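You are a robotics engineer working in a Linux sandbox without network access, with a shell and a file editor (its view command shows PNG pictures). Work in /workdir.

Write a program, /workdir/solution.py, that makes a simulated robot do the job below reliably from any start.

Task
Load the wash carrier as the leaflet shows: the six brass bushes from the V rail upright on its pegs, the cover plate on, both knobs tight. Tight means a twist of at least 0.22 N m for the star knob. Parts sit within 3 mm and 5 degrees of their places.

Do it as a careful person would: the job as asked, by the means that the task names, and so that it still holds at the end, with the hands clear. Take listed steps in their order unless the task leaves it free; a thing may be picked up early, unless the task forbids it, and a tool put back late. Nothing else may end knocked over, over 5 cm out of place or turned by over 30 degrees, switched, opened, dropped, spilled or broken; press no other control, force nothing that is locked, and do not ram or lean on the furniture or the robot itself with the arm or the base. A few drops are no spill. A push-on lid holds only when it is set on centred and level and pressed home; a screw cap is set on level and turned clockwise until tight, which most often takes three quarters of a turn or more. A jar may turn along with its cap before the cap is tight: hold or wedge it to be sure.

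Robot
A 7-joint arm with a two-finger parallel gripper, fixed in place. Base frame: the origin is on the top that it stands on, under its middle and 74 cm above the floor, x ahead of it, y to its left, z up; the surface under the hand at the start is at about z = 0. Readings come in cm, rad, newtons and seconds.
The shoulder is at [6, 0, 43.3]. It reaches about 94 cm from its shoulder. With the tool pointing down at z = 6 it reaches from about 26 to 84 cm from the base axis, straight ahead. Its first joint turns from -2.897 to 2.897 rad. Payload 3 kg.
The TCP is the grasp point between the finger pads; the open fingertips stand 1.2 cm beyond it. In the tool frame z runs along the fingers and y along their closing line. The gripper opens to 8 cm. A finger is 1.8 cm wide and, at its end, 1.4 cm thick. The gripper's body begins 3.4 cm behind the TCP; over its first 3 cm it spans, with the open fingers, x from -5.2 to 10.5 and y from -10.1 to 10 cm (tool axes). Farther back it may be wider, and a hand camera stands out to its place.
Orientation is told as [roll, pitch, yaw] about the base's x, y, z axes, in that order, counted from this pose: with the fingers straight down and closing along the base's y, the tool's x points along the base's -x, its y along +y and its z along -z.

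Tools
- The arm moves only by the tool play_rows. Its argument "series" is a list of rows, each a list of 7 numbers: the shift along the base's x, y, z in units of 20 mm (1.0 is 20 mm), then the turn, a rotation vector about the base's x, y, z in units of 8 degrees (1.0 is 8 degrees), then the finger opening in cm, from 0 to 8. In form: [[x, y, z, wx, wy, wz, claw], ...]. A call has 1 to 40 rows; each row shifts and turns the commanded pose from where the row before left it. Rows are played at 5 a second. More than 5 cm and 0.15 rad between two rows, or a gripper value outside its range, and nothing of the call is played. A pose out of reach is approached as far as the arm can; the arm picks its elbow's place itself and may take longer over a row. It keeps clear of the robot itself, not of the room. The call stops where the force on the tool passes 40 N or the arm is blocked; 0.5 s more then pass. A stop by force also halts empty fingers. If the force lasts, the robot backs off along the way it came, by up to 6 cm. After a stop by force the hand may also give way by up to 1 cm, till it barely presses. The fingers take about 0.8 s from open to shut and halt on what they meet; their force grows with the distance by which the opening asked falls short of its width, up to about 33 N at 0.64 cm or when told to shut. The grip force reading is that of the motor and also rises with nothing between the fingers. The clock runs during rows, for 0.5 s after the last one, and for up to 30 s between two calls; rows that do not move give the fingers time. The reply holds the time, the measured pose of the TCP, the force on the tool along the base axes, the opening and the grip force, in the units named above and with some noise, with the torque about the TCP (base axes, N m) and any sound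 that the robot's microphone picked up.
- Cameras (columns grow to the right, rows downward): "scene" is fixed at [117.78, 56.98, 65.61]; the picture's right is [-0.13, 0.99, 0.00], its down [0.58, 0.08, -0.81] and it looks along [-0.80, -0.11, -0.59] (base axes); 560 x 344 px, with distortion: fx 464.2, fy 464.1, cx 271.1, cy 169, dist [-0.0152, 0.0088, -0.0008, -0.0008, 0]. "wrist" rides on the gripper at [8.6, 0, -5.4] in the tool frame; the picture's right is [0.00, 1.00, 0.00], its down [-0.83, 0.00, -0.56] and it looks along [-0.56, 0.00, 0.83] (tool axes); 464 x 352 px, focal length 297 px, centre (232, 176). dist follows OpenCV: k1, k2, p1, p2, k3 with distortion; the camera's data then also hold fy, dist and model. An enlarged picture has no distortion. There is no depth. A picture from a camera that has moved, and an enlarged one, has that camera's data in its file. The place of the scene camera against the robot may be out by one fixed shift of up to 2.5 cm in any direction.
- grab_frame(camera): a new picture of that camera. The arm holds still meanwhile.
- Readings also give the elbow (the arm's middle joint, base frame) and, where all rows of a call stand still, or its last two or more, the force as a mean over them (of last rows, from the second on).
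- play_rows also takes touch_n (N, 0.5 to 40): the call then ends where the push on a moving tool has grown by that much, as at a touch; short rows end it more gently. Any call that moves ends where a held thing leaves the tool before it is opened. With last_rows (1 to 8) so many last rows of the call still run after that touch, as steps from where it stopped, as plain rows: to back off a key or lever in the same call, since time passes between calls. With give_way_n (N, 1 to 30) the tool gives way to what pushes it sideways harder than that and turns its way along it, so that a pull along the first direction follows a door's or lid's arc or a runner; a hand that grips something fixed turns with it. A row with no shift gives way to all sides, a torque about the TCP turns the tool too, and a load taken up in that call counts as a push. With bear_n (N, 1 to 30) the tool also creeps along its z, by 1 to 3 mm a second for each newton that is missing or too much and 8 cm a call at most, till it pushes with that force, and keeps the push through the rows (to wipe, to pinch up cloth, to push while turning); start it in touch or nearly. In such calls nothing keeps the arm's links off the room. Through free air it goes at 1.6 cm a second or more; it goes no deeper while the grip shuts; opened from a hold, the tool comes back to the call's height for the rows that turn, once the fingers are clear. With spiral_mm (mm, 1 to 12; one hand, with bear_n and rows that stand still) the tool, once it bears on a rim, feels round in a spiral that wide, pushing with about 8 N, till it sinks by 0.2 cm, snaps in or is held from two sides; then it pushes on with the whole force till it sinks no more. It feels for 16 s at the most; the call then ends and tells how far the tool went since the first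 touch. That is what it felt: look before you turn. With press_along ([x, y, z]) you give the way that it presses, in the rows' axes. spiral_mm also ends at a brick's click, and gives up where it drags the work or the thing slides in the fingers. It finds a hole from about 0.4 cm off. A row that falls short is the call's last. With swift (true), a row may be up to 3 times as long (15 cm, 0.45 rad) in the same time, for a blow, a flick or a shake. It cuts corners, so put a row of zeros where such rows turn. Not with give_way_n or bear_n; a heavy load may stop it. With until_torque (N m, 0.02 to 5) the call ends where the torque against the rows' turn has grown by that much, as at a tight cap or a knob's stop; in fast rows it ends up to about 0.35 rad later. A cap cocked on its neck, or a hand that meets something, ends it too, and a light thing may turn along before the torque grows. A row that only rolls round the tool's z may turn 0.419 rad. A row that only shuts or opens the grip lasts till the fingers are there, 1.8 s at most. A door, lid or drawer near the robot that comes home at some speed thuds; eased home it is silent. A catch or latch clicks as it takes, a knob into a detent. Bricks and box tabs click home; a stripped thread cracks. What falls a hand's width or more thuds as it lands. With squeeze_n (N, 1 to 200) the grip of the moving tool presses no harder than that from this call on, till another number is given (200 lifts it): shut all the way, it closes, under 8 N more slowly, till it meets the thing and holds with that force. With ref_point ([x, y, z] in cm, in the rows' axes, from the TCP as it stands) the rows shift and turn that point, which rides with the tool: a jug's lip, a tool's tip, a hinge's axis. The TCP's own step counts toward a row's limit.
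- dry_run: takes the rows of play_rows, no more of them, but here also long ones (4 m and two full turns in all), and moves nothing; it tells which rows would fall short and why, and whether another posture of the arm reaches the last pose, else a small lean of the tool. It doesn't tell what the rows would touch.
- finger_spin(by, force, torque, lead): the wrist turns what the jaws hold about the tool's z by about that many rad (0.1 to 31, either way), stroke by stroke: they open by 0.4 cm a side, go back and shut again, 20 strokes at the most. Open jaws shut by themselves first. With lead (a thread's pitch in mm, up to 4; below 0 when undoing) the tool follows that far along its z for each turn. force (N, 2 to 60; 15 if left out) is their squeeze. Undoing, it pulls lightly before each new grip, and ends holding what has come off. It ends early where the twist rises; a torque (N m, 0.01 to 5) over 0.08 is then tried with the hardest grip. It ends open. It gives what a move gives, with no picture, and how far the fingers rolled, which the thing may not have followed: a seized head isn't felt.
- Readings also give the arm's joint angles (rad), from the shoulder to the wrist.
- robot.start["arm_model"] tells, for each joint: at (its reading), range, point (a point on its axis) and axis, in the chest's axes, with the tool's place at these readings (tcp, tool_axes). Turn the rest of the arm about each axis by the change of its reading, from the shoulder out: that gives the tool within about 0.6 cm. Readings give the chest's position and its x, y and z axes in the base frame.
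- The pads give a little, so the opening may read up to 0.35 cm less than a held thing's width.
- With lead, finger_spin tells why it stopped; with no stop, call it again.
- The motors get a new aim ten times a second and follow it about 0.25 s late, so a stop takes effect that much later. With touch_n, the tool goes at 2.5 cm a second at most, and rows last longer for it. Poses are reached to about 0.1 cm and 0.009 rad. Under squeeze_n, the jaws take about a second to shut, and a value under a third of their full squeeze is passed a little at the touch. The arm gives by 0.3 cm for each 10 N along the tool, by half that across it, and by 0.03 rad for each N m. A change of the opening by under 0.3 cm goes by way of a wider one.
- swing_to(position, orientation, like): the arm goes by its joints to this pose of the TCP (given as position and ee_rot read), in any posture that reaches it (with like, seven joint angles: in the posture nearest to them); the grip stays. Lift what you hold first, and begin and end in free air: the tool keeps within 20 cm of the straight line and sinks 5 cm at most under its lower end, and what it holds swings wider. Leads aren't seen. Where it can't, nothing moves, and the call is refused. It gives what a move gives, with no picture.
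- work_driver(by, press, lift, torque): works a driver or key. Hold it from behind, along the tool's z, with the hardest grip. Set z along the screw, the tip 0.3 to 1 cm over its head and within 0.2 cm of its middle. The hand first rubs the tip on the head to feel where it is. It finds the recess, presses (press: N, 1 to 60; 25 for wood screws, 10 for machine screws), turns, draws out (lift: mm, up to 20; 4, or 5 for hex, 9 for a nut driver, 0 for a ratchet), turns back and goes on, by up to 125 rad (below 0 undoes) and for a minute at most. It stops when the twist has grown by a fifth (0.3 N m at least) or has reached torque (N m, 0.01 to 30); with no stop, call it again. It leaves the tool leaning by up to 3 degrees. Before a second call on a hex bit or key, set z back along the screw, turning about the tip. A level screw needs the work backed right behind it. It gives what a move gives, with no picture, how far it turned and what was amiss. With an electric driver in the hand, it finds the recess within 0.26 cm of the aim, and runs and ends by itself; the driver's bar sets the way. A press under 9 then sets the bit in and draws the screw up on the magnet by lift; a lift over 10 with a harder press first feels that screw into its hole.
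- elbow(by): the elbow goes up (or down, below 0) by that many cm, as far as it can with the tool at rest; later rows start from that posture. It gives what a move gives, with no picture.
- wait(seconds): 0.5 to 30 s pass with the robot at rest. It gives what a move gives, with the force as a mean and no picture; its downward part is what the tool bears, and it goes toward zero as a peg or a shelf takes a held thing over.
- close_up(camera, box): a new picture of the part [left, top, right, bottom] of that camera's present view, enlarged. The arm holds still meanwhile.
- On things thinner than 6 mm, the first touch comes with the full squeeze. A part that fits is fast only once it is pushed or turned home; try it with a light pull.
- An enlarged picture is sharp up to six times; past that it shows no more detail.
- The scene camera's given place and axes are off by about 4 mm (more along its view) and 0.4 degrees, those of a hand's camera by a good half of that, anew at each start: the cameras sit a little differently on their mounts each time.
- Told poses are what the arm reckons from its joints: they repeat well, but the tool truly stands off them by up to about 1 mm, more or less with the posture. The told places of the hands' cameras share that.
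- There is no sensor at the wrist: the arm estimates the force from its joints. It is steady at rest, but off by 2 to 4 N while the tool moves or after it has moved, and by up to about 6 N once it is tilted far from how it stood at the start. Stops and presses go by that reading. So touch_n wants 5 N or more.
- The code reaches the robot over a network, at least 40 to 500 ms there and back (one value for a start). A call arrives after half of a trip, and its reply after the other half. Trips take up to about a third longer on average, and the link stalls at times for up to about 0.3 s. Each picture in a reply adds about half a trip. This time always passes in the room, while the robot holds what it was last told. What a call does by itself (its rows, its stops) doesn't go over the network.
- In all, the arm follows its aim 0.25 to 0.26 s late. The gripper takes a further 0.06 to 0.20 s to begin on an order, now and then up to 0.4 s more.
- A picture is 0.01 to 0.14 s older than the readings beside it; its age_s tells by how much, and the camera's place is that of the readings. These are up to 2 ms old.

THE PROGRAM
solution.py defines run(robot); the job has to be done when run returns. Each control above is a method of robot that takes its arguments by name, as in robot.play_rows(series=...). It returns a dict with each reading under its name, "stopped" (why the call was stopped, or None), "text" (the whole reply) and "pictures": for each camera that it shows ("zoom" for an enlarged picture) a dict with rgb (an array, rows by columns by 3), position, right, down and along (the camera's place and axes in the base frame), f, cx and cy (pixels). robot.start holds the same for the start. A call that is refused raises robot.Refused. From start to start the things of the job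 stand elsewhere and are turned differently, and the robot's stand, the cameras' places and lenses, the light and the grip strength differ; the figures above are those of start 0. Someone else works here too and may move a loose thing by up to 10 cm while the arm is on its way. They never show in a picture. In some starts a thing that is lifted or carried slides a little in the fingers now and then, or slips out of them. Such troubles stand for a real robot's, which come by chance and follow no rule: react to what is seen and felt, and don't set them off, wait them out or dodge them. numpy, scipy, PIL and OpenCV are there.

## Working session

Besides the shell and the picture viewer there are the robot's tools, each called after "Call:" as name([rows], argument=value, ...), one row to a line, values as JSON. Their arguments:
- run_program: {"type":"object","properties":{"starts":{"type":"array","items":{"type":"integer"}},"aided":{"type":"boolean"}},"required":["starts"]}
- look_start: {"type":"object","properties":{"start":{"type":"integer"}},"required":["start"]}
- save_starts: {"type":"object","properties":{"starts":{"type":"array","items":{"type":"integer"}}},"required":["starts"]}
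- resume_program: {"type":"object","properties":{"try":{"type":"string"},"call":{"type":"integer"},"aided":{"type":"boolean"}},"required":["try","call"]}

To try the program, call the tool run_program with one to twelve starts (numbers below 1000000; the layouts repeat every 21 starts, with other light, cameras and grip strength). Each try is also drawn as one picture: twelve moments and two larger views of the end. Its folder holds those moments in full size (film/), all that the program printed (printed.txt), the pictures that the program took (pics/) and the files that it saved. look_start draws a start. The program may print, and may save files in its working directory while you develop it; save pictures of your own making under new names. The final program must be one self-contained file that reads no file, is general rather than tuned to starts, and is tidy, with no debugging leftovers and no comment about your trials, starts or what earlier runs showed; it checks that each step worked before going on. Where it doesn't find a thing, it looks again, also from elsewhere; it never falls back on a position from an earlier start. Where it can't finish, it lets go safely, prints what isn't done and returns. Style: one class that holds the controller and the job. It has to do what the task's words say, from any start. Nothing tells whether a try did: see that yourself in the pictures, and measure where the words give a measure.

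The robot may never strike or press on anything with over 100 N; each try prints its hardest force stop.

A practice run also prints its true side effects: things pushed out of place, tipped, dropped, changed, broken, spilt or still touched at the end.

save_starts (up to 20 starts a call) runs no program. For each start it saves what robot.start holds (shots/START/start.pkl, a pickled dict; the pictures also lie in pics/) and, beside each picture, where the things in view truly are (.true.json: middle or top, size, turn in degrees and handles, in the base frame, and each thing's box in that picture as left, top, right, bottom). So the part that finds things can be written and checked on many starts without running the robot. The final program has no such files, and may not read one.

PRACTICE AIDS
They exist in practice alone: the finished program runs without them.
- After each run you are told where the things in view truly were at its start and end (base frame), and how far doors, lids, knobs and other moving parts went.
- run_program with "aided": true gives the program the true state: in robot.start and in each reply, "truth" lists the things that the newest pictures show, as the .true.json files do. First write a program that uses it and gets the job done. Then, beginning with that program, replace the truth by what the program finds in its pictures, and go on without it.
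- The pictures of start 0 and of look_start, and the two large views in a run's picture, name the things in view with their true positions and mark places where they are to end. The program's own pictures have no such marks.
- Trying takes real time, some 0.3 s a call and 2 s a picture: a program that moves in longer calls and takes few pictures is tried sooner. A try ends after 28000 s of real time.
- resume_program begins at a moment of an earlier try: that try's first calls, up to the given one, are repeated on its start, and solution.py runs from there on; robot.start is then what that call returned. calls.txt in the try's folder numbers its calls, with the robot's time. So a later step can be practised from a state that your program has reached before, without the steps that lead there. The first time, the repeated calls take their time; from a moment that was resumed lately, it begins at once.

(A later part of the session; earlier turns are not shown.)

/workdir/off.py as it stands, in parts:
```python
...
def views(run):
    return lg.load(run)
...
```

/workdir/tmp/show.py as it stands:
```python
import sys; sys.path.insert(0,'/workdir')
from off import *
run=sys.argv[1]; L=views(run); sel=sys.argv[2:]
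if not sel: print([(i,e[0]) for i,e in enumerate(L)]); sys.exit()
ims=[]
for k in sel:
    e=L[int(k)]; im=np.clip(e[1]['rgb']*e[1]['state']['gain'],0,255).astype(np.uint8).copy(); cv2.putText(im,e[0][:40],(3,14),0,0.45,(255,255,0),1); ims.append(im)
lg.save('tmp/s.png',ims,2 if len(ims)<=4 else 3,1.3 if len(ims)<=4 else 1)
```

Call:
run_program(starts=[21,23,24,28,32,33,37,38,39,40,26,30], aided=true)

```text
start 21: the program ran to its end; ended at 826 s after 394 calls; force stops 0; side effects: none; picture: runs/025_start21/film.png
truly, at the start (base frame, cm): wash carrier middle [42.3, 37.1, 5.2], turned 31.0 degrees; brass bush middle [9.9, 31.1, 5.9], turned 135.0 degrees; brass bush middle [15.3, 36.5, 5.9], turned 135.0 degrees; brass bush middle [20.6, 41.9, 5.9], turned 135.0 degrees; brass bush middle [26.0, 47.2, 5.9], turned 135.0 degrees; brass bush middle [31.4, 52.6, 5.9], turned 135.0 degrees; brass bush middle [36.8, 58.0, 5.9], turned 135.0 degrees; blue cover plate middle [55.2, 67.1, 2.2], turned 129.0 degrees; star knob middle [27.8, 18.0, 1.1], turned 103.0 degrees; star knob middle [21.0, 23.1, 1.1], turned 85.0 degrees; leaflet middle [6.6, 54.9, 13.3], turned 45.0 degrees
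truly, at the end (base frame, cm): wash carrier middle [42.3, 37.1, 5.2], turned 31.0 degrees; brass bush middle [51.9, 37.9, 4.8], turned -104.0 degrees; brass bush middle [44.4, 33.4, 4.8], turned 166.0 degrees; brass bush middle [37.2, 29.0, 4.8], turned 126.0 degrees; brass bush middle [47.3, 45.3, 4.8], turned 166.0 degrees; brass bush middle [40.1, 40.7, 4.8], turned 166.0 degrees; brass bush middle [32.7, 36.4, 4.8], turned -149.0 degrees; blue cover plate middle [55.8, 73.3, 2.2], turned 129.0 degrees; star knob middle [27.8, 18.0, 1.1], turned 103.0 degrees; star knob middle [21.0, 23.1, 1.1], turned 85.0 degrees; work gloves middle [-23.2, 32.0, 1.3], turned 53.0 degrees; leaflet middle [6.6, 54.9, 13.3], turned 45.0 degrees
Setback: the cover is not where it was.
Setback: the next bush is out of reach.
Setback: the next bush is out of reach.
Setback: the next bush is out of reach.
Setback: the next bush is out of reach.
Setback: the next bush is out of reach.
Not done: 4 bushes to load, the cover to put on, 2 knobs to put on, the knobs to tighten.

start 23: the program ran to its end; ended at 1273 s after 466 calls; force stops 0; side effects: none; picture: runs/025_start23/film.png
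truly, at the start (base frame, cm): wash carrier middle [47.4, -12.6, 5.2], turned -1.0 degrees; brass bush middle [29.0, 5.0, 5.9], turned 90.0 degrees; brass bush middle [36.6, 5.0, 5.9], turned 90.0 degrees; brass bush middle [44.2, 5.0, 5.9], turned 90.0 degrees; brass bush middle [51.8, 5.0, 5.9], turned 90.0 degrees; brass bush middle [59.4, 5.0, 5.9], turned 90.0 degrees; brass bush middle [67.0, 5.0, 5.9], turned 90.0 degrees; blue cover plate middle [90.4, 0.0, 2.2], turned -129.0 degrees; star knob middle [27.4, -4.5, 1.1], turned 132.0 degrees; star knob middle [16.1, -13.1, 1.1], turned -68.0 degrees
truly, at the end (base frame, cm): wash carrier middle [47.4, -12.7, 5.2], turned -1.0 degrees; brass bush middle [55.9, -17.1, 4.8], turned -136.0 degrees; brass bush middle [47.4, -17.0, 4.8], turned -137.0 degrees; brass bush middle [38.8, -16.8, 4.8], turned -86.0 degrees; brass bush middle [56.2, -8.6, 4.8], turned -47.0 degrees; brass bush middle [47.5, -8.4, 4.8], turned -136.0 degrees; brass bush middle [38.9, -8.3, 4.8], turned -136.0 degrees; blue cover plate middle [47.3, -12.7, 10.3], turned -1.0 degrees; star knob middle [33.6, -12.4, 9.8], turned 158.0 degrees; star knob middle [61.2, -12.9, 9.8], turned -56.0 degrees
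Setback: there is no place to stand the knob.
Setback: there is no place to stand the knob.
Done: the bushes stand on their pegs, the cover is on and both knobs are tight.

start 24: the program ran to its end; ended at 1178 s after 461 calls; force stops 0; side effects: none; picture: runs/025_start24/film.png
truly, at the start (base frame, cm): wash carrier middle [47.0, -12.0, 5.2], turned 2.0 degrees; brass bush middle [29.0, 5.0, 5.9], turned 90.0 degrees; brass bush middle [36.6, 5.0, 5.9], turned 90.0 degrees; brass bush middle [44.2, 5.0, 5.9], turned 90.0 degrees; brass bush middle [51.8, 5.0, 5.9], turned 90.0 degrees; brass bush middle [59.4, 5.0, 5.9], turned 90.0 degrees; brass bush middle [67.0, 5.0, 5.9], turned 90.0 degrees; blue cover plate middle [87.9, -15.8, 2.2], turned -178.0 degrees; star knob middle [21.7, -15.2, 1.1], turned 77.0 degrees; star knob middle [22.6, -9.2, 1.1], turned -5.0 degrees
truly, at the end (base frame, cm): wash carrier middle [47.0, -12.0, 5.2], turned 2.0 degrees; brass bush middle [55.8, -16.0, 4.8], turned 47.0 degrees; brass bush middle [47.1, -16.3, 4.8], turned 51.0 degrees; brass bush middle [38.5, -16.6, 4.8], turned 97.0 degrees; brass bush middle [55.3, -7.4, 4.8], turned 137.0 degrees; brass bush middle [46.8, -7.7, 4.8], turned 47.0 degrees; brass bush middle [38.2, -8.1, 4.8], turned 92.0 degrees; blue cover plate middle [46.9, -12.0, 10.3], turned 2.0 degrees; star knob middle [33.2, -12.6, 9.8], turned 42.0 degrees; star knob middle [60.8, -11.5, 9.8], turned 131.0 degrees; leaflet middle [48.7, 27.4, 13.3], turned -6.0 degrees
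Setback: there is no place to stand the knob.
Setback: the knob slipped out of the fingers.
Setback: the knob slipped out of the fingers.
Done: the bushes stand on their pegs, the cover is on and both knobs are tight.

start 28: the program ran to its end; ended at 658 s after 373 calls; force stops 4, the hardest at 40 N; side effects: none; picture: runs/025_start28/film.png
truly, at the start (base frame, cm): wash carrier middle [48.1, -3.4, 5.2], turned 1.0 degrees; brass bush middle [29.0, 15.0, 5.9], turned 90.0 degrees; brass bush middle [36.6, 15.0, 5.9], turned 90.0 degrees; brass bush middle [44.2, 15.0, 5.9], turned 90.0 degrees; brass bush middle [51.8, 15.0, 5.9], turned 90.0 degrees; brass bush middle [59.4, 15.0, 5.9], turned 90.0 degrees; brass bush middle [67.0, 15.0, 5.9], turned 90.0 degrees; blue cover plate middle [91.2, 5.4, 2.2], turned -128.0 degrees; star knob middle [25.8, 5.1, 1.1], turned 165.0 degrees; star knob middle [27.5, -6.4, 1.1], turned 154.0 degrees; leaflet middle [49.7, 35.7, 13.3], turned -11.0 degrees
truly, at the end (base frame, cm): wash carrier middle [48.1, -3.4, 5.2], turned 1.0 degrees; brass bush middle [78.0, -12.0, 3.4], turned 135.0 degrees; brass bush middle [39.6, -8.0, 4.8], turned -90.0 degrees; brass bush middle [56.7, 1.0, 4.8], turned -45.0 degrees; brass bush middle [47.9, 0.9, 4.8], turned -44.0 degrees; brass bush middle [39.4, 0.6, 4.8], turned -89.0 degrees; blue cover plate middle [91.2, 5.4, 2.2], turned -128.0 degrees; star knob middle [71.1, 3.5, 1.1], turned -142.0 degrees; star knob middle [70.2, -12.5, 1.1], turned 165.0 degrees
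Setback: the carrier is not where it was.
Setback: the way down was not free.
Setback: the way down was not free.
Setback: the way down was not free.
Setback: the way down was not free.
Setback: the way down was not free.
Not done: 3 bushes to load, the cover to put on, 2 knobs to put on, the knobs to tighten.

start 32: the program ran to its end; ended at 23 s after 20 calls; force stops 0; side effects: none; picture: runs/025_start32/film.png
truly, at the start (base frame, cm): wash carrier middle [29.3, -40.0, 5.2], turned -45.0 degrees; brass bush middle [27.6, -13.4, 5.9], turned 45.0 degrees; brass bush middle [33.0, -18.8, 5.9], turned 45.0 degrees; brass bush middle [38.3, -24.2, 5.9], turned 45.0 degrees; brass bush middle [43.7, -29.6, 5.9], turned 45.0 degrees; brass bush middle [49.1, -34.9, 5.9], turned 45.0 degrees; brass bush middle [54.4, -40.3, 5.9], turned 45.0 degrees; blue cover plate middle [65.2, -59.8, 2.2], turned -120.0 degrees; star knob middle [16.1, -18.9, 1.1], turned 20.0 degrees; star knob middle [10.3, -28.2, 1.1], turned -95.0 degrees; leaflet middle [58.6, -7.7, 13.3], turned -44.0 degrees; work gloves middle [28.5, 19.7, 1.3], turned -37.0 degrees
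truly, at the end (base frame, cm): wash carrier middle [29.3, -40.0, 5.2], turned -45.0 degrees; brass bush middle [27.6, -13.4, 5.9], turned 45.0 degrees; brass bush middle [33.0, -18.8, 5.9], turned 45.0 degrees; brass bush middle [38.3, -24.2, 5.9], turned 45.0 degrees; brass bush middle [43.7, -29.6, 5.9], turned 45.0 degrees; brass bush middle [49.1, -34.9, 5.9], turned 45.0 degrees; brass bush middle [54.4, -40.3, 5.9], turned 45.0 degrees; blue cover plate middle [65.2, -59.8, 2.2], turned -120.0 degrees; star knob middle [16.1, -18.9, 1.1], turned 20.0 degrees; star knob middle [10.3, -28.2, 1.1], turned -95.0 degrees
Setback: a swing was stopped (the arm was blocked (hand on something outside); the commanded pose is now the measured one).
Setback: a swing was stopped (the arm was blocked (hand on something outside); the commanded pose is now the measured one).
Setback: a swing was stopped (the arm was blocked (hand on something outside); the commanded pose is now the measured one).
Setback: a swing was stopped (the arm was blocked; the commanded pose is now the measured one).
Setback: a swing was stopped (the arm was blocked (hand on something outside); the commanded pose is now the measured one).
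Not done: 6 bushes to load, the cover to put on, 2 knobs to put on, the knobs to tighten.

start 33: the program ran to its end; ended at 1115 s after 444 calls; force stops 0; side effects: none; picture: runs/025_start33/film.png
truly, at the start (base frame, cm): wash carrier middle [51.1, -15.1, 5.2], turned -5.0 degrees; brass bush middle [29.0, 5.0, 5.9], turned 90.0 degrees; brass bush middle [36.6, 5.0, 5.9], turned 90.0 degrees; brass bush middle [44.2, 5.0, 5.9], turned 90.0 degrees; brass bush middle [51.8, 5.0, 5.9], turned 90.0 degrees; brass bush middle [59.4, 5.0, 5.9], turned 90.0 degrees; brass bush middle [67.0, 5.0, 5.9], turned 90.0 degrees; blue cover plate middle [87.2, -6.6, 2.2], turned 104.0 degrees; star knob middle [25.6, -9.2, 1.1], turned -151.0 degrees; star knob middle [17.9, -5.6, 1.1], turned 4.0 degrees; leaflet middle [52.5, 23.5, 13.3], turned -3.0 degrees
truly, at the end (base frame, cm): wash carrier middle [51.1, -15.1, 5.2], turned -5.0 degrees; brass bush middle [59.2, -20.1, 4.8], turned -141.0 degrees; brass bush middle [50.7, -19.5, 4.8], turned -51.0 degrees; brass bush middle [42.1, -18.7, 4.8], turned -96.0 degrees; brass bush middle [60.0, -11.6, 4.8], turned -52.0 degrees; brass bush middle [51.4, -10.9, 4.8], turned -51.0 degrees; brass bush middle [42.9, -10.2, 4.8], turned -96.0 degrees; blue cover plate middle [51.1, -15.1, 10.3], turned 175.0 degrees; star knob middle [37.3, -13.9, 9.8], turned 120.0 degrees; star knob middle [64.8, -16.3, 9.8], turned -160.0 degrees; leaflet middle [52.5, 23.5, 13.3], turned -3.0 degrees
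Setback: the fingers did not shut properly on the knob.
Done: the bushes stand on their pegs, the cover is on and both knobs are tight.

start 37: the program ran to its end; ended at 1140 s after 423 calls; force stops 0; side effects: none; picture: runs/025_start37/film.png
truly, at the start (base frame, cm): wash carrier middle [44.5, -5.5, 5.2], turned 0.0 degrees; brass bush middle [29.0, 15.0, 5.9], turned 90.0 degrees; brass bush middle [36.6, 15.0, 5.9], turned 90.0 degrees; brass bush middle [44.2, 15.0, 5.9], turned 90.0 degrees; brass bush middle [51.8, 15.0, 5.9], turned 90.0 degrees; brass bush middle [59.4, 15.0, 5.9], turned 90.0 degrees; brass bush middle [67.0, 15.0, 5.9], turned 90.0 degrees; blue cover plate middle [84.9, 9.4, 2.2], turned 95.0 degrees; star knob middle [39.9, 8.6, 1.1], turned -131.0 degrees; star knob middle [21.1, -3.2, 1.1], turned 39.0 degrees
truly, at the end (base frame, cm): wash carrier middle [44.5, -5.6, 5.2], turned 0.0 degrees; brass bush middle [53.1, -9.9, 4.8], turned 45.0 degrees; brass bush middle [44.5, -9.8, 4.8], turned 45.0 degrees; brass bush middle [35.9, -9.9, 4.8], turned 90.0 degrees; brass bush middle [53.1, -1.2, 4.8], turned 135.0 degrees; brass bush middle [44.6, -1.2, 4.8], turned 135.0 degrees; brass bush middle [35.9, -1.4, 4.8], turned -90.0 degrees; blue cover plate middle [44.6, -5.6, 10.3], turned -180.0 degrees; star knob middle [58.3, -5.5, 9.8], turned 175.0 degrees; star knob middle [30.7, -5.7, 9.8], turned 16.0 degrees
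Done: the bushes stand on their pegs, the cover is on and both knobs are tight.

start 38: the program ran to its end; ended at 28 s after 22 calls; force stops 5, the hardest at 45 N; side effects: none; picture: runs/025_start38/film.png
truly, at the start (base frame, cm): wash carrier middle [33.9, -40.0, 5.2], turned -39.0 degrees; brass bush middle [31.1, -9.9, 5.9], turned 45.0 degrees; brass bush middle [36.5, -15.3, 5.9], turned 45.0 degrees; brass bush middle [41.9, -20.6, 5.9], turned 45.0 degrees; brass bush middle [47.2, -26.0, 5.9], turned 45.0 degrees; brass bush middle [52.6, -31.4, 5.9], turned 45.0 degrees; brass bush middle [58.0, -36.8, 5.9], turned 45.0 degrees; blue cover plate middle [68.6, -55.1, 2.2], turned -171.0 degrees; star knob middle [28.9, 0.4, 1.1], turned -155.0 degrees; star knob middle [20.6, -19.1, 1.1], turned -60.0 degrees; leaflet middle [61.2, -7.5, 13.3], turned -42.0 degrees; work gloves middle [32.0, 23.2, 1.3], turned -37.0 degrees
truly, at the end (base frame, cm): wash carrier middle [33.9, -40.0, 5.2], turned -39.0 degrees; brass bush middle [31.1, -9.9, 5.9], turned 45.0 degrees; brass bush middle [36.5, -15.3, 5.9], turned 45.0 degrees; brass bush middle [41.9, -20.6, 5.9], turned 45.0 degrees; brass bush middle [47.2, -26.0, 5.9], turned 45.0 degrees; brass bush middle [52.6, -31.4, 5.9], turned 45.0 degrees; brass bush middle [58.0, -36.8, 5.9], turned 45.0 degrees; blue cover plate middle [68.6, -55.1, 2.2], turned -171.0 degrees; star knob middle [28.9, 0.4, 1.1], turned -155.0 degrees; star knob middle [20.6, -19.1, 1.1], turned -60.0 degrees
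Setback: a swing was stopped (the force on the tool passed its limit at 43 N (the readings are from after the stop); the commanded pose is now the measured one).
Setback: a swing was stopped (the force on the tool passed its limit at 43 N (the readings are from after the stop); the commanded pose is now the measured one).
Setback: a swing was stopped (the force on the tool passed its limit at 45 N (the readings are from after the stop); the commanded pose is now the measured one).
Setback: a swing was stopped (the force on the tool passed its limit at 40 N (the readings are from after the stop); the commanded pose is now the measured one).
Setback: a swing was stopped (the force on the tool passed its limit at 40 N (the readings are from after the stop); the commanded pose is now the measured one).
Not done: 6 bushes to load, the cover to put on, 2 knobs to put on, the knobs to tighten.

start 39: the program ran to its end; ended at 1156 s after 458 calls; force stops 0; side effects: none; picture: runs/025_start39/film.png
truly, at the start (base frame, cm): wash carrier middle [46.7, -11.5, 5.2], turned 6.0 degrees; brass bush middle [29.0, 5.0, 5.9], turned 90.0 degrees; brass bush middle [36.6, 5.0, 5.9], turned 90.0 degrees; brass bush middle [44.2, 5.0, 5.9], turned 90.0 degrees; brass bush middle [51.8, 5.0, 5.9], turned 90.0 degrees; brass bush middle [59.4, 5.0, 5.9], turned 90.0 degrees; brass bush middle [67.0, 5.0, 5.9], turned 90.0 degrees; blue cover plate middle [82.9, -12.2, 2.2], turned 21.0 degrees; star knob middle [26.5, -9.4, 1.1], turned 14.0 degrees; star knob middle [23.5, -21.6, 1.1], turned -134.0 degrees; leaflet middle [49.8, 23.4, 13.3], turned -3.0 degrees
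truly, at the end (base frame, cm): wash carrier middle [46.7, -11.5, 5.2], turned 6.0 degrees; brass bush middle [55.7, -14.9, 4.8], turned 50.0 degrees; brass bush middle [47.2, -15.8, 4.8], turned 50.0 degrees; brass bush middle [38.5, -16.7, 4.8], turned -81.0 degrees; brass bush middle [54.9, -6.3, 4.8], turned 139.0 degrees; brass bush middle [46.3, -7.1, 4.8], turned 139.0 degrees; brass bush middle [37.8, -8.1, 4.8], turned 94.0 degrees; blue cover plate middle [46.6, -11.4, 10.3], turned -174.0 degrees; star knob middle [32.9, -12.9, 9.8], turned -99.0 degrees; star knob middle [60.4, -10.2, 9.8], turned -147.0 degrees
Setback: the stud is not where it was.
Done: the bushes stand on their pegs, the cover is on and both knobs are tight.

start 40: the program ran to its end; ended at 169 s after 77 calls; force stops 0; side effects: none; picture: runs/025_start40/film.png
truly, at the start (base frame, cm): wash carrier middle [44.9, -1.8, 5.2], turned -163.0 degrees; brass bush middle [29.0, 15.0, 5.9], turned 90.0 degrees; brass bush middle [36.6, 15.0, 5.9], turned 90.0 degrees; brass bush middle [44.2, 15.0, 5.9], turned 90.0 degrees; brass bush middle [51.8, 15.0, 5.9], turned 90.0 degrees; brass bush middle [59.4, 15.0, 5.9], turned 90.0 degrees; brass bush middle [67.0, 15.0, 5.9], turned 90.0 degrees; blue cover plate middle [89.9, 2.2, 2.2], turned 156.0 degrees; star knob middle [41.8, 21.1, 1.1], turned -162.0 degrees; star knob middle [16.4, 10.0, 1.1], turned 16.0 degrees
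truly, at the end (base frame, cm): wash carrier middle [44.9, -1.8, 5.2], turned -163.0 degrees; brass bush middle [29.0, 15.0, 5.9], turned 90.0 degrees; brass bush middle [36.6, 15.0, 5.9], turned 90.0 degrees; brass bush middle [44.2, 15.0, 5.9], turned 90.0 degrees; brass bush middle [51.8, 15.0, 5.9], turned 90.0 degrees; brass bush middle [59.4, 15.0, 5.9], turned 90.0 degrees; brass bush middle [67.0, 15.0, 5.9], turned 90.0 degrees; blue cover plate middle [89.9, 2.2, 2.2], turned 156.0 degrees; star knob middle [41.8, 21.1, 1.1], turned -162.0 degrees; star knob middle [16.4, 10.0, 1.1], turned 16.0 degrees; leaflet middle [51.4, 37.9, 13.3], turned -10.0 degrees
Setback: the carrier has been moved.
Setback: the carrier has been moved.
Setback: the carrier has been moved.
Setback: the carrier has been moved.
Setback: the carrier has been moved.
Not done: 6 bushes to load, the cover to put on, 2 knobs to put on, the knobs to tighten.

start 26: the program ran to its end; ended at 670 s after 338 calls; force stops 0; side effects: none; picture: runs/025_start26/film.png
truly, at the start (base frame, cm): wash carrier middle [33.9, -39.7, 5.2], turned 136.0 degrees; brass bush middle [31.1, -9.9, 5.9], turned 45.0 degrees; brass bush middle [36.5, -15.3, 5.9], turned 45.0 degrees; brass bush middle [41.9, -20.6, 5.9], turned 45.0 degrees; brass bush middle [47.2, -26.0, 5.9], turned 45.0 degrees; brass bush middle [52.6, -31.4, 5.9], turned 45.0 degrees; brass bush middle [58.0, -36.8, 5.9], turned 45.0 degrees; blue cover plate middle [59.6, -63.7, 2.2], turned 123.0 degrees; star knob middle [24.6, -2.1, 1.1], turned 13.0 degrees; star knob middle [15.4, -16.5, 1.1], turned 79.0 degrees; leaflet middle [58.8, -7.1, 13.3], turned -47.0 degrees; work gloves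 middle [32.0, 23.2, 1.3], turned -37.0 degrees
truly, at the end (base frame, cm): wash carrier middle [33.9, -39.7, 5.2], turned 136.0 degrees; brass bush middle [37.1, -48.9, 4.8], turned 1.0 degrees; brass bush middle [31.0, -42.8, 4.8], turned 2.0 degrees; brass bush middle [24.8, -36.9, 4.8], turned 47.0 degrees; brass bush middle [43.0, -42.6, 4.8], turned 92.0 degrees; brass bush middle [36.8, -36.6, 4.8], turned 91.0 degrees; brass bush middle [30.7, -30.7, 4.8], turned 47.0 degrees; blue cover plate middle [33.9, -39.8, 10.3], turned -44.0 degrees; star knob middle [20.3, -37.2, 2.5], turned 52.0 degrees; star knob middle [23.9, -30.2, 10.6], turned 30.0 degrees; leaflet middle [58.8, -7.1, 13.3], turned -47.0 degrees
Setback: the knob slipped out of the fingers.
Setback: the knob slipped out of the fingers.
Setback: the next knob is out of reach.
Setback: what looked like a knob is none, or has been moved.
Setback: what looked like a knob is none, or has been moved.
Not done: 0 bushes to load, 1 knobs to put on, the knobs to tighten.

start 30: the program ran to its end; ended at 22 s after 22 calls; force stops 1, the hardest at 40 N; side effects: none; picture: runs/025_start30/film.png
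truly, at the start (base frame, cm): wash carrier middle [27.3, -41.2, 5.2], turned -43.0 degrees; brass bush middle [27.6, -13.4, 5.9], turned 45.0 degrees; brass bush middle [33.0, -18.8, 5.9], turned 45.0 degrees; brass bush middle [38.3, -24.2, 5.9], turned 45.0 degrees; brass bush middle [43.7, -29.6, 5.9], turned 45.0 degrees; brass bush middle [49.1, -34.9, 5.9], turned 45.0 degrees; brass bush middle [54.4, -40.3, 5.9], turned 45.0 degrees; blue cover plate middle [54.9, -67.8, 2.2], turned 138.0 degrees; star knob middle [9.0, -28.9, 1.1], turned -171.0 degrees; star knob middle [30.8, -2.1, 1.1], turned -98.0 degrees; leaflet middle [55.7, -18.9, 13.3], turned -45.0 degrees
truly, at the end (base frame, cm): wash carrier middle [27.3, -41.2, 5.2], turned -43.0 degrees; brass bush middle [27.6, -13.4, 5.9], turned 45.0 degrees; brass bush middle [33.0, -18.8, 5.9], turned 45.0 degrees; brass bush middle [38.3, -24.2, 5.9], turned 45.0 degrees; brass bush middle [43.7, -29.6, 5.9], turned 45.0 degrees; brass bush middle [49.1, -34.9, 5.9], turned 45.0 degrees; brass bush middle [54.4, -40.3, 5.9], turned 45.0 degrees; blue cover plate middle [54.9, -67.8, 2.2], turned 138.0 degrees; star knob middle [9.0, -28.9, 1.1], turned -171.0 degrees; star knob middle [30.8, -2.1, 1.1], turned -98.0 degrees
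Setback: a swing was stopped (the force on the tool passed its limit at 40 N (the readings are from after the stop); the commanded pose is now the measured one).
Setback: a swing was stopped (the arm was blocked (hand on something outside); the commanded pose is now the measured one).
Setback: a swing was stopped (the arm was blocked (hand on something outside); the commanded pose is now the measured one).
Setback: a swing was stopped (the arm was blocked (hand on something outside); the commanded pose is now the measured one).
Setback: a swing was stopped (the arm was blocked (hand on something outside); the commanded pose is now the measured one).
Not done: 6 bushes to load, the cover to put on, 2 knobs to put on, the knobs to tighten.
```

```bash
cd /workdir; for s in 32 38 30; do echo "--- $s"; cut -c1-260 runs/025_start$s/log.txt | head -14; done
```

```text
--- 32
== 0 survey ()
1 2s play_ survey<method  p [48.44, -1.38, 41.96] r [0.11 0.   0.  ] f [-0.2, -0.2, -0.7] gap 8.0 0.1 
    plans look_from 6 6 0.0s cost 0.3 room 99.0 [ 0.21 -0.3   0.06  2.15 -0.44  1.45 -1.18]
2 4s swing look_from<find_rail  p [50.06, 3.16, 53.01] r [-0.4  26.81 86.92] f [0.8, 0.2, -0.7] gap 8.0 0.0 the arm was blocked (hand on something outside); the commanded pose is now the measured one
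    SETBACK a swing was stopped (the arm was blocked (hand on something outside); the commanded pose is now the measured one)
== 2 let_go ()
3 5s play_ grip<release  p [50.05, 3.16, 53.01] r [-0.4  26.81 86.8 ] f [0.9, 0.3, -0.4] gap 8.0 0.1 
4 6s play_ let_go<method {'touch_n': 20} p [50.05, 3.16, 53.01] r [-0.4  26.81 86.8 ] f [1.0, 0.3, -0.4] gap 8.0 0.1 
== 4 survey ()
5 7s play_ survey<method  p [50.05, 3.16, 53.01] r [-0.4  26.81 86.8 ] f [0.9, 0.3, -0.5] gap 8.0 0.0 
    plans look_from 6 6 0.1s cost 0.0 room 99.0 [ 0.31 -0.3   0.06  2.15 -0.44  1.45 -1.18]
6 8s swing look_from<find_rail  p [49.95, 3.31, 52.99] r [-0.17 26.7  87.2 ] f [1.5, 0.3, 0.5] gap 8.0 0.0 the arm was blocked (hand on something outside); the commanded pose is now the measured one
    SETBACK a swing was stopped (the arm was blocked (hand on something outside); the commanded pose is now the measured one)
== 6 let_go ()
--- 38
== 0 survey ()
1 2s play_ survey<method  p [55.19, 6.08, 39.7] r [0. 0. 0.] f [0.9, 0.3, -0.9] gap 8.0 0.0 
    plans look_from 6 6 0.1s cost 0.4 room 99.0 [ 0.41 -0.3   0.02  2.16 -0.45  1.46 -1.17]
2 4s swing look_from<find_rail  p [49.04, 10.41, 53.18] r [-0.23 27.22 96.89] f [-0.2, -1.3, 1.5] gap 8.0 0.1 
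    plans look_from 12 12 0.1s cost 0.4 room 39.1 [ 0.77  0.22  0.02  1.58 -0.02  1.82 -0.03]
4 8s swing look_from<survey  p [48.86, 12.86, 52.56] r [-2.46 24.52 88.98] f [0.5, -0.7, 1.9] gap 8.0 0.0 the force on the tool passed its limit at 43 N (the readings are from after the stop); the commanded pose is now the measured one
    SETBACK a swing was stopped (the force on the tool passed its limit at 43 N (the readings are from after the stop); the commanded pose is now the measured one)
== 4 let_go ()
5 9s play_ grip<release  p [48.86, 12.84, 52.55] r [-2.18 24.69 89.21] f [0.6, -0.1, 1.4] gap 8.0 0.0 
6 10s play_ let_go<method {'touch_n': 20} p [48.86, 12.84, 52.55] r [-2.18 24.69 89.21] f [1.0, -0.6, 1.4] gap 8.0 0.1 
== 6 survey ()
7 11s play_ survey<method  p [48.86, 12.84, 52.55] r [-2.18 24.69 89.21] f [0.6, -0.1, 1.3] gap 8.0 0.0 
    plans look_from 12 12 0.1s cost 0.3 room 39.1 [ 0.77  0.22  0.02  1.58 -0.02  1.82 -0.03]
8 13s swing look_from<survey  p [48.61, 14.34, 52.22] r [-5.1  20.57 83.08] f [-0.8, -0.8, -0.4] gap 8.0 0.0 the force on the tool passed its limit at 43 N (the readings are from after the stop); the commanded pose is now the measured one
--- 30
== 0 survey ()
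1 2s play_ survey<method  p [47.62, -9.17, 40.08] r [-0.11  0.   -0.11] f [0.1, 0.1, -0.9] gap 8.0 0.1 
    plans look_from 6 6 0.0s cost 0.4 room 99.0 [ 0.16 -0.3  -0.06  2.15 -0.47  1.47 -1.15]
2 4s swing look_from<find_rail  p [50.01, -4.52, 53.2] r [ 0.   27.22 77.69] f [1.6, 0.8, -1.0] gap 8.0 0.1 
    plans look_from 12 12 0.1s cost 0.3 room 35.2 [ 0.65  0.09  0.03  1.75 -0.05  1.77 -0.1 ]
4 7s swing look_from<survey  p [50.77, 0.54, 52.69] r [-0.8  25.78 71.33] f [0.3, -0.2, -0.2] gap 8.0 0.0 the force on the tool passed its limit at 40 N (the readings are from after the stop); the commanded pose is now the measured one
    SETBACK a swing was stopped (the force on the tool passed its limit at 40 N (the readings are from after the stop); the commanded pose is now the measured one)
== 4 let_go ()
5 8s play_ grip<release  p [50.78, 0.56, 52.68] r [-0.69 25.73 71.28] f [0.2, -0.1, 0.0] gap 8.0 0.0 
6 8s play_ let_go<method {'touch_n': 20} p [50.78, 0.56, 52.68] r [-0.69 25.73 71.28] f [0.3, -0.2, 0.1] gap 8.0 0.0 
== 6 survey ()
7 9s play_ survey<method  p [50.78, 0.56, 52.68] r [-0.69 25.73 71.28] f [0.3, -0.2, 0.0] gap 8.0 0.0 
    plans look_from 12 12 0.1s cost 0.3 room 35.2 [ 0.65  0.09  0.03  1.75 -0.05  1.77 -0.1 ]
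8 10s swing look_from<survey  p [50.68, 0.58, 52.65] r [-0.69 25.73 70.87] f [0.5, -0.2, -0.2] gap 8.0 0.0 the arm was blocked (hand on something outside); the commanded pose is now the measured one
```

View /workdir/runs/025_start38/film.png

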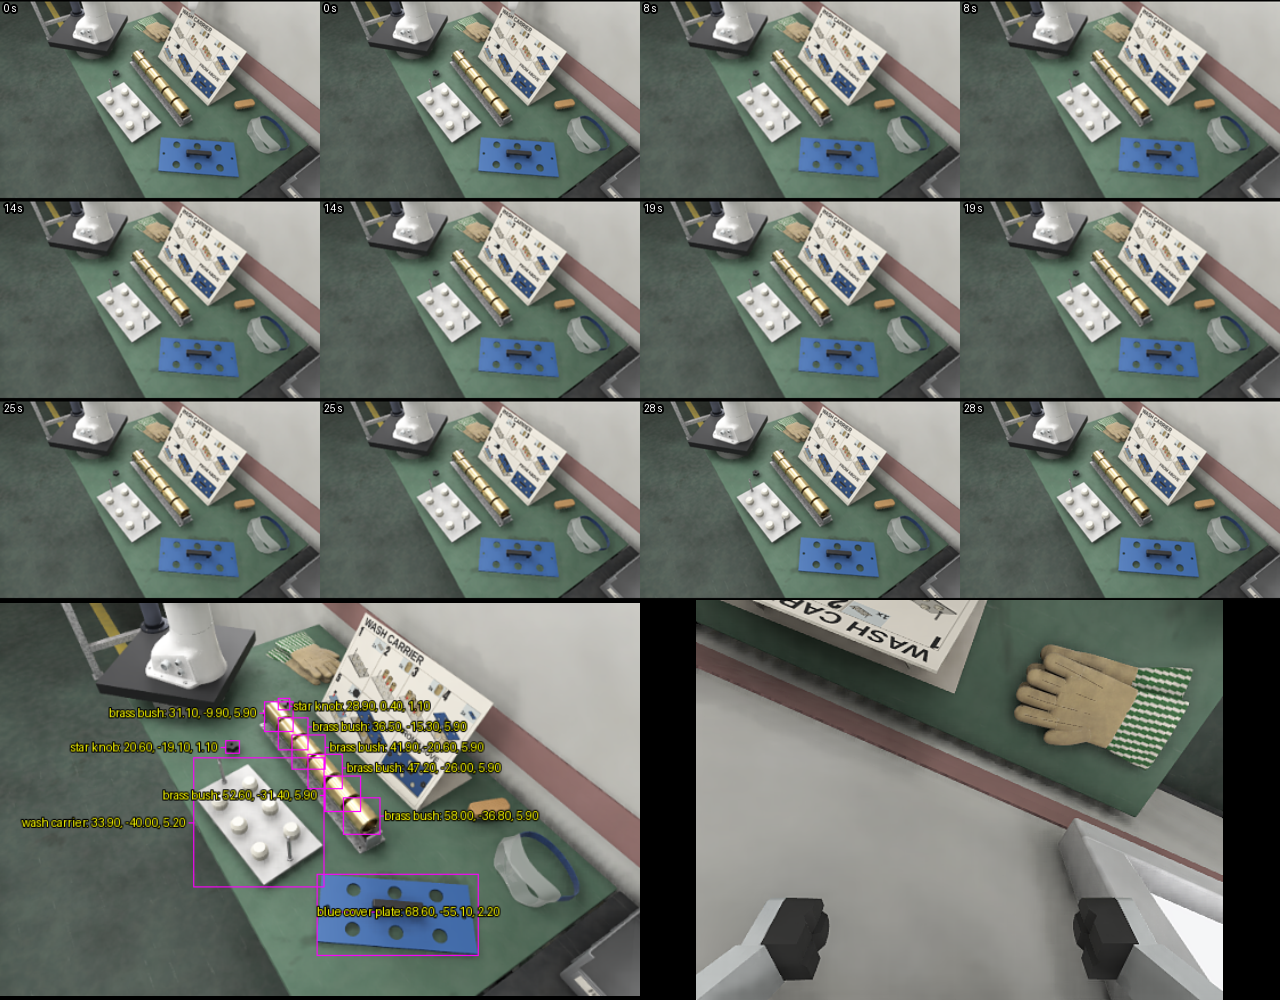

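```bash
cd /workdir && echo "--- 40"; cut -c1-200 runs/025_start40/log.txt | head -50; python tmp/show.py 025_start40 | head -30
```

```text
--- 40
== 0 survey ()
1 2s play_ survey<method  p [48.72, -11.16, 37.98] r [ 0.   -0.11  0.  ] f [-0.1, 0.9, -0.7] gap 8.02 0.1 
    plans look_from 6 6 0.1s cost 0.3 room 99.0 [-0.01 -0.3   0.06  2.15 -0.44  1.45 -1.18]
2 4s swing look_from<find_rail  p [50.03, -6.23, 53.22] r [ 0.   27.5  75.29] f [-0.3, -0.5, -0.7] gap 8.02 0.0 
    plans look_from 12 11 0.1s cost 0.2 room 17.5 [ 0.57 -0.51  0.12  2.41 -0.31  1.55 -0.85]
4 7s swing look_from<survey  p [35.66, 16.1, 49.18] r [-0.11 27.39 90.07] f [-0.2, -0.7, -0.5] gap 8.02 0.0 
    plans look_from 12 9 0.1s cost 1.2 room 99.0 [ 0.11  0.58 -0.01  1.1  -0.21  1.49 -1.45]
6 10s swing look_from<survey  p [77.69, 3.13, 48.83] r [ 0.23 12.43 90.01] f [-0.5, 0.3, -0.1] gap 8.02 0.2 
    best fit_rail 0.75
    fit fit_rail 0.50 [47.83 15.84  5.95] 89.76 by [-0.17 -0.16  0.  ]
    best find_leaflet 0.99
    fit find_leaflet 0.74 [49.58 29.61  0.  ] -9.96 by [-0.31  0.17  0.  ]
    fit fit_cover 0.86 [89.74  2.87  0.  ] 156.32 by [ 0.24 -0.13  0.  ]
    fit fit_carrier 0.90 [44.89 -0.92  0.  ] 17.30 by [-0.11  0.08  0.  ]
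== 7 calibrate ()
    plans look_from 3 3 0.0s cost 0.6 room 15.1 [ 0.19 -0.    0.    2.74 -0.99  0.58 -0.79]
8 17s swing look_from<calibrate  p [43.46, 3.98, 21.58] r [ -0.17  27.5  107.09] f [-0.5, -0.1, -0.1] gap 8.02 0.0 
    plans look_from 3 2 0.1s cost 0.8 room 15.2 [ 0.01 -0.27 -0.1   2.9  -0.08  0.55 -0.32]
10 20s swing look_from<calibrate  p [39.55, -2.7, 25.53] r [-0.11  2.41 17.13] f [0.1, -0.2, -0.2] gap 8.02 0.0 
    plans look_from 3 3 0.1s cost 0.3 room 14.2 [-0.24  0.2  -0.02  2.5   0.58  0.8   0.53]
12 22s swing look_from<calibrate  p [46.29, -5.79, 19.6] r [ -0.11  27.62 -72.88] f [-0.1, -1.7, 0.5] gap 8.02 0.0 
    plans look_from 3 3 0.1s cost 1.8 room 16.1 [-0.19  0.12  0.2   2.55 -0.08  0.52 -3.36]
14 29s swing look_from<calibrate  p [50.83, 1.04, 22.3] r [   0.11   -2.81 -162.78] f [-0.5, -1.5, 0.0] gap 8.02 0.0 
    fit calibrate 0.98 [44.64 -1.29 -0.17] 17.26 by [-0.25 -0.37 -0.17]
    fit calibrate 0.99 [45.38 -1.38  0.  ] 17.21 by [ 0.49 -0.46  0.  ]
    fit calibrate 0.34 [44.71 -0.64 -0.12] 17.22 by [-0.18  0.28 -0.12]
    fit calibrate 0.98 [44.35 -1.95 -0.01] 17.29 by [-0.54 -1.03 -0.01]
    SETBACK the carrier has been moved
== 15 let_go ()
16 30s play_ grip<release  p [50.82, 1.03, 22.29] r [   0.11   -2.81 -162.89] f [-0.3, -1.4, 0.0] gap 8.02 0.0 
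17 34s play_ let_go<method {'touch_n': 20} p [50.77, 1.04, 29.92] r [   0.11   -2.81 -162.89] f [0.2, -0.7, -1.3] gap 8.02 0.0 
== 17 survey ()
18 36s play_ survey<method  p [50.75, 1.03, 40.01] r [   0.11   -2.58 -162.78] f [0.3, 0.2, -0.9] gap 8.02 0.1 
    plans look_from 12 11 0.1s cost 0.7 room 16.2 [ 0.33 -0.59  0.34  2.45 -0.21  1.53 -0.94]
19 40s swing look_from<survey  p [33.96, 15.96, 49.17] r [ 0.   27.33 89.9 ] f [-0.1, -0.2, -0.5] gap 8.02 0.1 
    plans look_from 12 10 0.1s cost 0.6 room 30.5 [ 0.38  0.73 -0.05  0.86 -0.42  1.71 -1.25]
21 44s swing look_from<survey  p [76.02, 15.76, 49.2] r [ 0.11 27.39 89.61] f [-0.4, 1.0, 0.8] gap 8.02 0.0 
    best fit_rail 0.70
    fit fit_rail 0.39 [47.75 15.81  5.95] 90.18 by [-0.09 -0.04  0.  ]
    best find_leaflet 0.98
    fit find_leaflet 0.84 [49.59 29.39  0.  ] -10.05 by [-0.11 -0.02  0.  ]
    fit fit_cover 1.00 [89.71  2.94  0.  ] 156.30 by [ 0.21 -0.06  0.  ]
    fit fit_carrier 1.00 [44.72 -0.93  0.  ] 17.23 by [-0.28  0.07  0.  ]
== 22 calibrate ()
    plans look_from 3 3 0.0s cost 0.7 room 15.0 [ 0.21 -0.   -0.02  2.74 -0.99  0.58 -0.79]
23 51s swing look_from<calibrate  p [43.29, 3.93, 21.66] r [  0.    27.39 106.97] f [0.8, -0.2, 0.8] gap 8.02 0.0 
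    plans look_from 3 2 0.0s cost 0.8 room 15.0 [ 0.02 -0.27 -0.11  2.9  -0.08  0.55 -0.31]
25 53s swing look_from<calibrate  p [39.36, -2.71, 25.46] r [ 0.    2.29 16.96] f [0.0, -0.8, 0.7] gap 8.02 0.0 
    plans look_from 3 3 0.0s cost 0.3 room 14.2 [-0.24  0.19 -0.02  2.51  0.58  0.8   0.52]
27 56s swing look_from<calibrate  p [46.1, -5.75, 19.6] r [ -0.11  27.5  -73.11] f [-1.5, -2.2, 1.1] gap 8.02 0.0 
[(0, '0 '), (1, '3 look_from<find_rail'), (2, '5 look_from<survey'), (3, '7 look_from<survey'), (4, '9 look_from<calibrate'), (5, '11 look_from<calibrate'), (6, '13 look_from<calibrate'), (7, '15 look_from<calibrate'), (8, '20 look_from<survey'), (9, '22 look_from<survey'), (10, '24 look_from<calibrate'), (11, '26 look_from<calibrate'), (12, '28 look_from<calibrate'), (13, '30 look_from<calibrate'), (14, '35 look_from<survey'), (15, '37 look_from<survey'), (16, '39 look_from<calibrate'), (17, '41 look_from<calibrate'), (18, '43 look_from<calibrate'), (19, '45 look_from<calibrate'), (20, '50 look_from<survey'), (21, '52 look_from<survey'), (22, '54 look_from<calibrate'), (23, '56 look_from<calibrate'), (24, '58 look_from<calibrate'), (25, '60 look_from<calibrate'), (26, '65 look_from<survey'), (27, '67 look_from<survey'), (28, '69 look_from<calibrate'), (29, '71 look_from<calibrate'), (30, '73 look_from<calibrate'), (31, '75 look_from<calibrate')]
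```

```bash
cd /workdir && echo "--- 21"; n=$(grep -n "== .* put_cover_on" runs/025_start21/log.txt | head -1 | cut -d: -f1); tail -n +$n runs/025_start21/log.txt | cut -c1-200 | head -70; cat tmp/show.py
```

```text
--- 21
== 198 put_cover_on ()
    plans look_from 24 9 0.1s cost 0.5 room 21.4 [ 0.96  1.05  0.04  0.94 -0.31  0.96 -2.16]
199 402s swing look_from<locate_cover  p [54.4, 67.08, 25.37] r [   0.23   17.42 -170.97] f [1.1, 0.9, -1.1] gap 6.59 0.0 
    fit fit_cover 0.99 [55.21 67.13  0.  ] 128.63 by [-0.03 -0.02  0.  ]
    plans put_cover_on 0 0 0.0s
    plans drag_cover 132 8 1.1s cost 4.6 room 0.6 [ 0.88  1.29  0.08  0.96  0.11  0.55 -1.48]
201 405s play_ grip<open_to  p [54.44, 67.07, 25.39] r [   0.11   17.42 -171.2 ] f [1.3, 0.7, -1.1] gap 4.48 0.0 
202 407s swing reach_handle<drag_cover  p [55.19, 67.03, 10.19] r [-18.39 -11.57 132.18] f [0.9, -0.2, -0.2] gap 4.48 0.2 
    fit fit_cover 0.05 [55.78 66.15  0.  ] 128.75 by [ 0.58 -0.98  0.  ]
    SETBACK the cover is not where it was
== 204 let_go ()
205 409s play_ grip<release  p [55.17, 67.05, 10.21] r [-18.39 -11.52 132.41] f [0.9, -0.1, -0.1] gap 5.99 0.0 
206 414s play_ let_go<method {'touch_n': 20} p [55.16, 67.05, 20.18] r [-18.39 -11.52 132.41] f [-0.2, 0.8, -1.1] gap 5.99 0.1 
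== 206 survey ()
207 416s play_ survey<method  p [55.21, 67.01, 30.22] r [-18.39 -11.52 132.41] f [0.2, 1.2, -1.9] gap 5.99 0.0 
    plans look_from 12 11 0.1s cost 0.6 room 19.9 [ 1.46 -0.43  0.09  2.34 -0.31  1.57 -0.77]
208 419s swing look_from<survey  p [13.15, 34.84, 49.15] r [ -0.23  27.39 134.99] f [2.0, 1.4, -2.3] gap 5.99 0.1 
    plans look_from 12 8 0.0s cost 1.2 room 99.0 [ 0.94  0.61 -0.01  1.05 -0.21  1.52 -1.41]
210 422s swing look_from<survey  p [51.96, 55.47, 48.83] r [  0.29  12.38 135.22] f [1.3, 0.8, -0.8] gap 5.99 0.1 
    best find_leaflet 0.99
    fit find_leaflet 0.78 [13.21 48.27  0.  ] 44.77 by [ 0.04 -0.63  0.  ]
    fit fit_cover 1.00 [55.85 73.39  0.  ] 128.57 by [-0.15 -0.11  0.  ]
    fit fit_carrier 1.00 [42.22 37.05  0.  ] 31.01 by [-0.28  0.05  0.  ]
    plans look_from 24 0 0.0s
    plans look_from 24 24 0.2s cost 0.3 room 17.1 [ 0.93  0.42 -0.05  1.94 -0.3   1.17 -0.52]
212 428s swing look_from<find_stray_bushes  p [44.02, 38.6, 25.16] r [-0.17 27.22 89.9 ] f [2.7, 0.8, -1.2] gap 5.99 0.0 
    best recognise_bush 0.94
    fit recognise_bush 0.65 [44.39 33.39  4.75] 0.00 by [-0.11 -0.11  0.  ]
    plans look_from 24 24 0.1s cost 0.1 room 18.6 [ 0.95  0.25 -0.02  2.22 -0.31  1.09 -0.44]
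214 430s swing look_from<find_stray_bushes  p [37.54, 34.63, 25.18] r [-0.17 27.1  90.01] f [2.5, 2.7, -0.3] gap 5.99 0.0 
    best recognise_bush 0.93
    fit recognise_bush 0.61 [37.13 28.99  4.75] 0.00 by [-0.12 -0.01  0.  ]
    plans look_from 12 10 0.1s cost 0.3 room 14.0 [ 1.79 -0.08  0.06  1.97 -0.22  1.67 -0.48]
216 433s swing look_from<survey  p [-1.6, 44.04, 49.2] r [ -0.29  27.27 134.87] f [2.3, 2.1, -1.4] gap 5.99 0.1 
    best find_leaflet 0.98
    fit find_leaflet 0.48 [13.32 48.11  0.  ] 44.59 by [-0.7   0.06  0.  ]
    fit fit_cover 1.00 [55.85 73.39  0.  ] 128.57 by [-0.15 -0.11  0.  ]
    fit fit_carrier 0.88 [42.25 37.07  0.  ] 31.00 by [-0.25  0.07  0.  ]
    plans look_from 24 1 0.1s cost 1.6 room 5.4 [ 2.03 -0.    0.04  2.59  0.65  0.81  0.76]
218 440s swing look_from<find_stray_bushes  p [-17.88, 32.56, 25.17] r [ 0.11 27.39 44.81] f [1.8, 0.9, -0.8] gap 5.99 0.0 
    best recognise_bush 0.16
    fit recognise_bush 0.19 [-22.25  28.2    2.72] -119.40 by [-0.15  0.24  0.  ]
    plans look_from 24 0 0.0s
    plans look_from 24 0 0.0s
    plans look_from 12 9 0.1s cost 0.7 room 99.0 [ 1.45  0.63  0.    0.99 -0.38  1.81 -0.94]
220 443s swing look_from<survey  p [-5.34, 48.73, 49.61] r [ 12.61  14.38 104.39] f [0.9, 0.7, -1.8] gap 5.99 0.0 
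221 446s swing look_from<survey  p [22.33, 65.25, 49.18] r [  0.11  27.22 135.22] f [1.3, 0.6, -1.8] gap 5.99 0.0 
    best find_leaflet 0.97
    fit find_leaflet 0.61 [13.38 48.13  0.  ] 44.81 by [-0.64  0.08  0.  ]
    fit fit_cover 1.00 [55.87 73.36  0.  ] 128.58 by [-0.13 -0.14  0.  ]
    fit fit_carrier 0.82 [42.22 37.05  0.  ] 31.02 by [-0.28  0.05  0.  ]
    plans look_from 24 1 0.0s cost 1.8 room 5.3 [ 2.05 -0.    0.02  2.59  0.65  0.81  0.76]
223 452s swing look_from<find_stray_bushes  p [-5.47, 48.66, 49.11] r [  8.48  15.07 104.22] f [0.9, 0.3, -0.2] gap 5.99 0.0 
224 454s swing look_from<find_stray_bushes  p [-17.84, 32.6, 25.2] r [ 0.   27.5  44.86] f [0.7, 1.6, -1.7] gap 5.99 0.0 
    best recognise_bush 0.16
    fit recognise_bush 0.21 [-22.23  28.11   2.72] -118.84 by [-0.13  0.15  0.  ]
    plans look_from 24 0 0.0s
    plans look_from 24 0 0.0s
    plans look_from 12 12 0.1s cost 0.6 room 30.9 [ 1.06 -0.17 -0.05  2.12 -0.49  1.33 -1.19]
226 457s swing look_from<survey  p [6.4, 52.07, 43.02] r [ -0.29  -2.18 102.1 ] f [1.6, -1.7, -0.7] gap 5.99 0.0 
227 460s swing look_from<survey  p [38.61, 36.26, 49.26] r [ -0.23  26.87 135.1 ] f [0.9, 0.3, -2.2] gap 5.99 0.1 
    best find_leaflet 0.98
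    fit find_leaflet 0.55 [13.38 48.18  0.  ] 44.92 by [-0.64  0.13  0.  ]
    fit fit_cover 0.88 [55.87 73.38  0.  ] 128.61 by [-0.13 -0.12  0.  ]
    fit fit_carrier 0.87 [42.29 37.12  0.  ] 31.06 by [-0.21  0.12  0.  ]
    plans look_from 24 1 0.1s cost 1.7 room 5.3 [ 2.   -0.    0.07  2.59  0.65  0.81  0.76]
229 466s swing look_from<find_stray_bushes  p [6.15, 50.03, 41.04] r [ 6.3  10.37 98.38] f [2.0, 0.8, -1.3] gap 5.99 0.0 
230 469s swing look_from<find_stray_bushes  p [-17.93, 32.58, 25.16] r [-0.11 27.5  44.92] f [1.0, 0.8, -0.2] gap 5.99 0.0 
    best recognise_bush 0.16
    fit recognise_bush 0.19 [-22.24  28.2    2.72] -119.58 by [-0.14  0.24  0.  ]
import sys; sys.path.insert(0,'/workdir')
from off import *
run=sys.argv[1]; L=views(run); sel=sys.argv[2:]
if not sel: print([(i,e[0]) for i,e in enumerate(L)]); sys.exit()
ims=[]
for k in sel:
    e=L[int(k)]; im=np.clip(e[1]['rgb']*e[1]['state']['gain'],0,255).astype(np.uint8).copy(); cv2.putText(im,e[0][:40],(3,14),0,0.45,(255,255,0),1); ims.append(im)
lg.save('tmp/s.png',ims,2 if len(ims)<=4 else 3,1.3 if len(ims)<=4 else 1)
```

```bash
cd /workdir && python tmp/show.py 025_start21 | tr ')' '\n' | grep -n "survey\|stray" | head -12; python - <<'E'
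import sys; sys.path.insert(0,'/workdir')
from off import *
L=views('025_start21')
idx=[i for i,e in enumerate(L) if 'survey' in e[0] or 'stray' in e[0]]
print(idx[:12])
import subprocess; subprocess.run(['python','tmp/show.py','025_start21']+[str(i) for i in idx[:2]+idx[2:6]])
for i in idx[2:8]: print(L[i][0], L[i][1]['state']['filled'], L[i][1]['state']['gain'])
E
```

```text
3:, (2, '5 look_from<survey'
4:, (3, '7 look_from<survey'
41:, (40, '209 look_from<survey'
42:, (41, '211 look_from<survey'
43:, (42, '213 look_from<find_stray_bushes'
44:, (43, '215 look_from<find_stray_bushes'
45:, (44, '217 look_from<survey'
46:, (45, '219 look_from<find_stray_bushes'
47:, (46, '222 look_from<survey'
48:, (47, '225 look_from<find_stray_bushes'
49:, (48, '228 look_from<survey'
50:, (49, '231 look_from<find_stray_bushes'
[2, 3, 40, 41, 42, 43, 44, 45, 46, 47, 48, 49]
209 look_from<survey [0, 1, 2, 3, 4, 5] [0.83 0.86 0.86]
211 look_from<survey [0, 1, 2, 3, 4, 5] [0.91 0.95 0.94]
213 look_from<find_stray_bushes [0, 1] [0.81 0.85 0.84]
215 look_from<find_stray_bushes [0, 1] [0.81 0.85 0.84]
217 look_from<survey [0, 1] [0.81 0.85 0.84]
219 look_from<find_stray_bushes [0, 1] [0.87 0.92 0.9 ]
```

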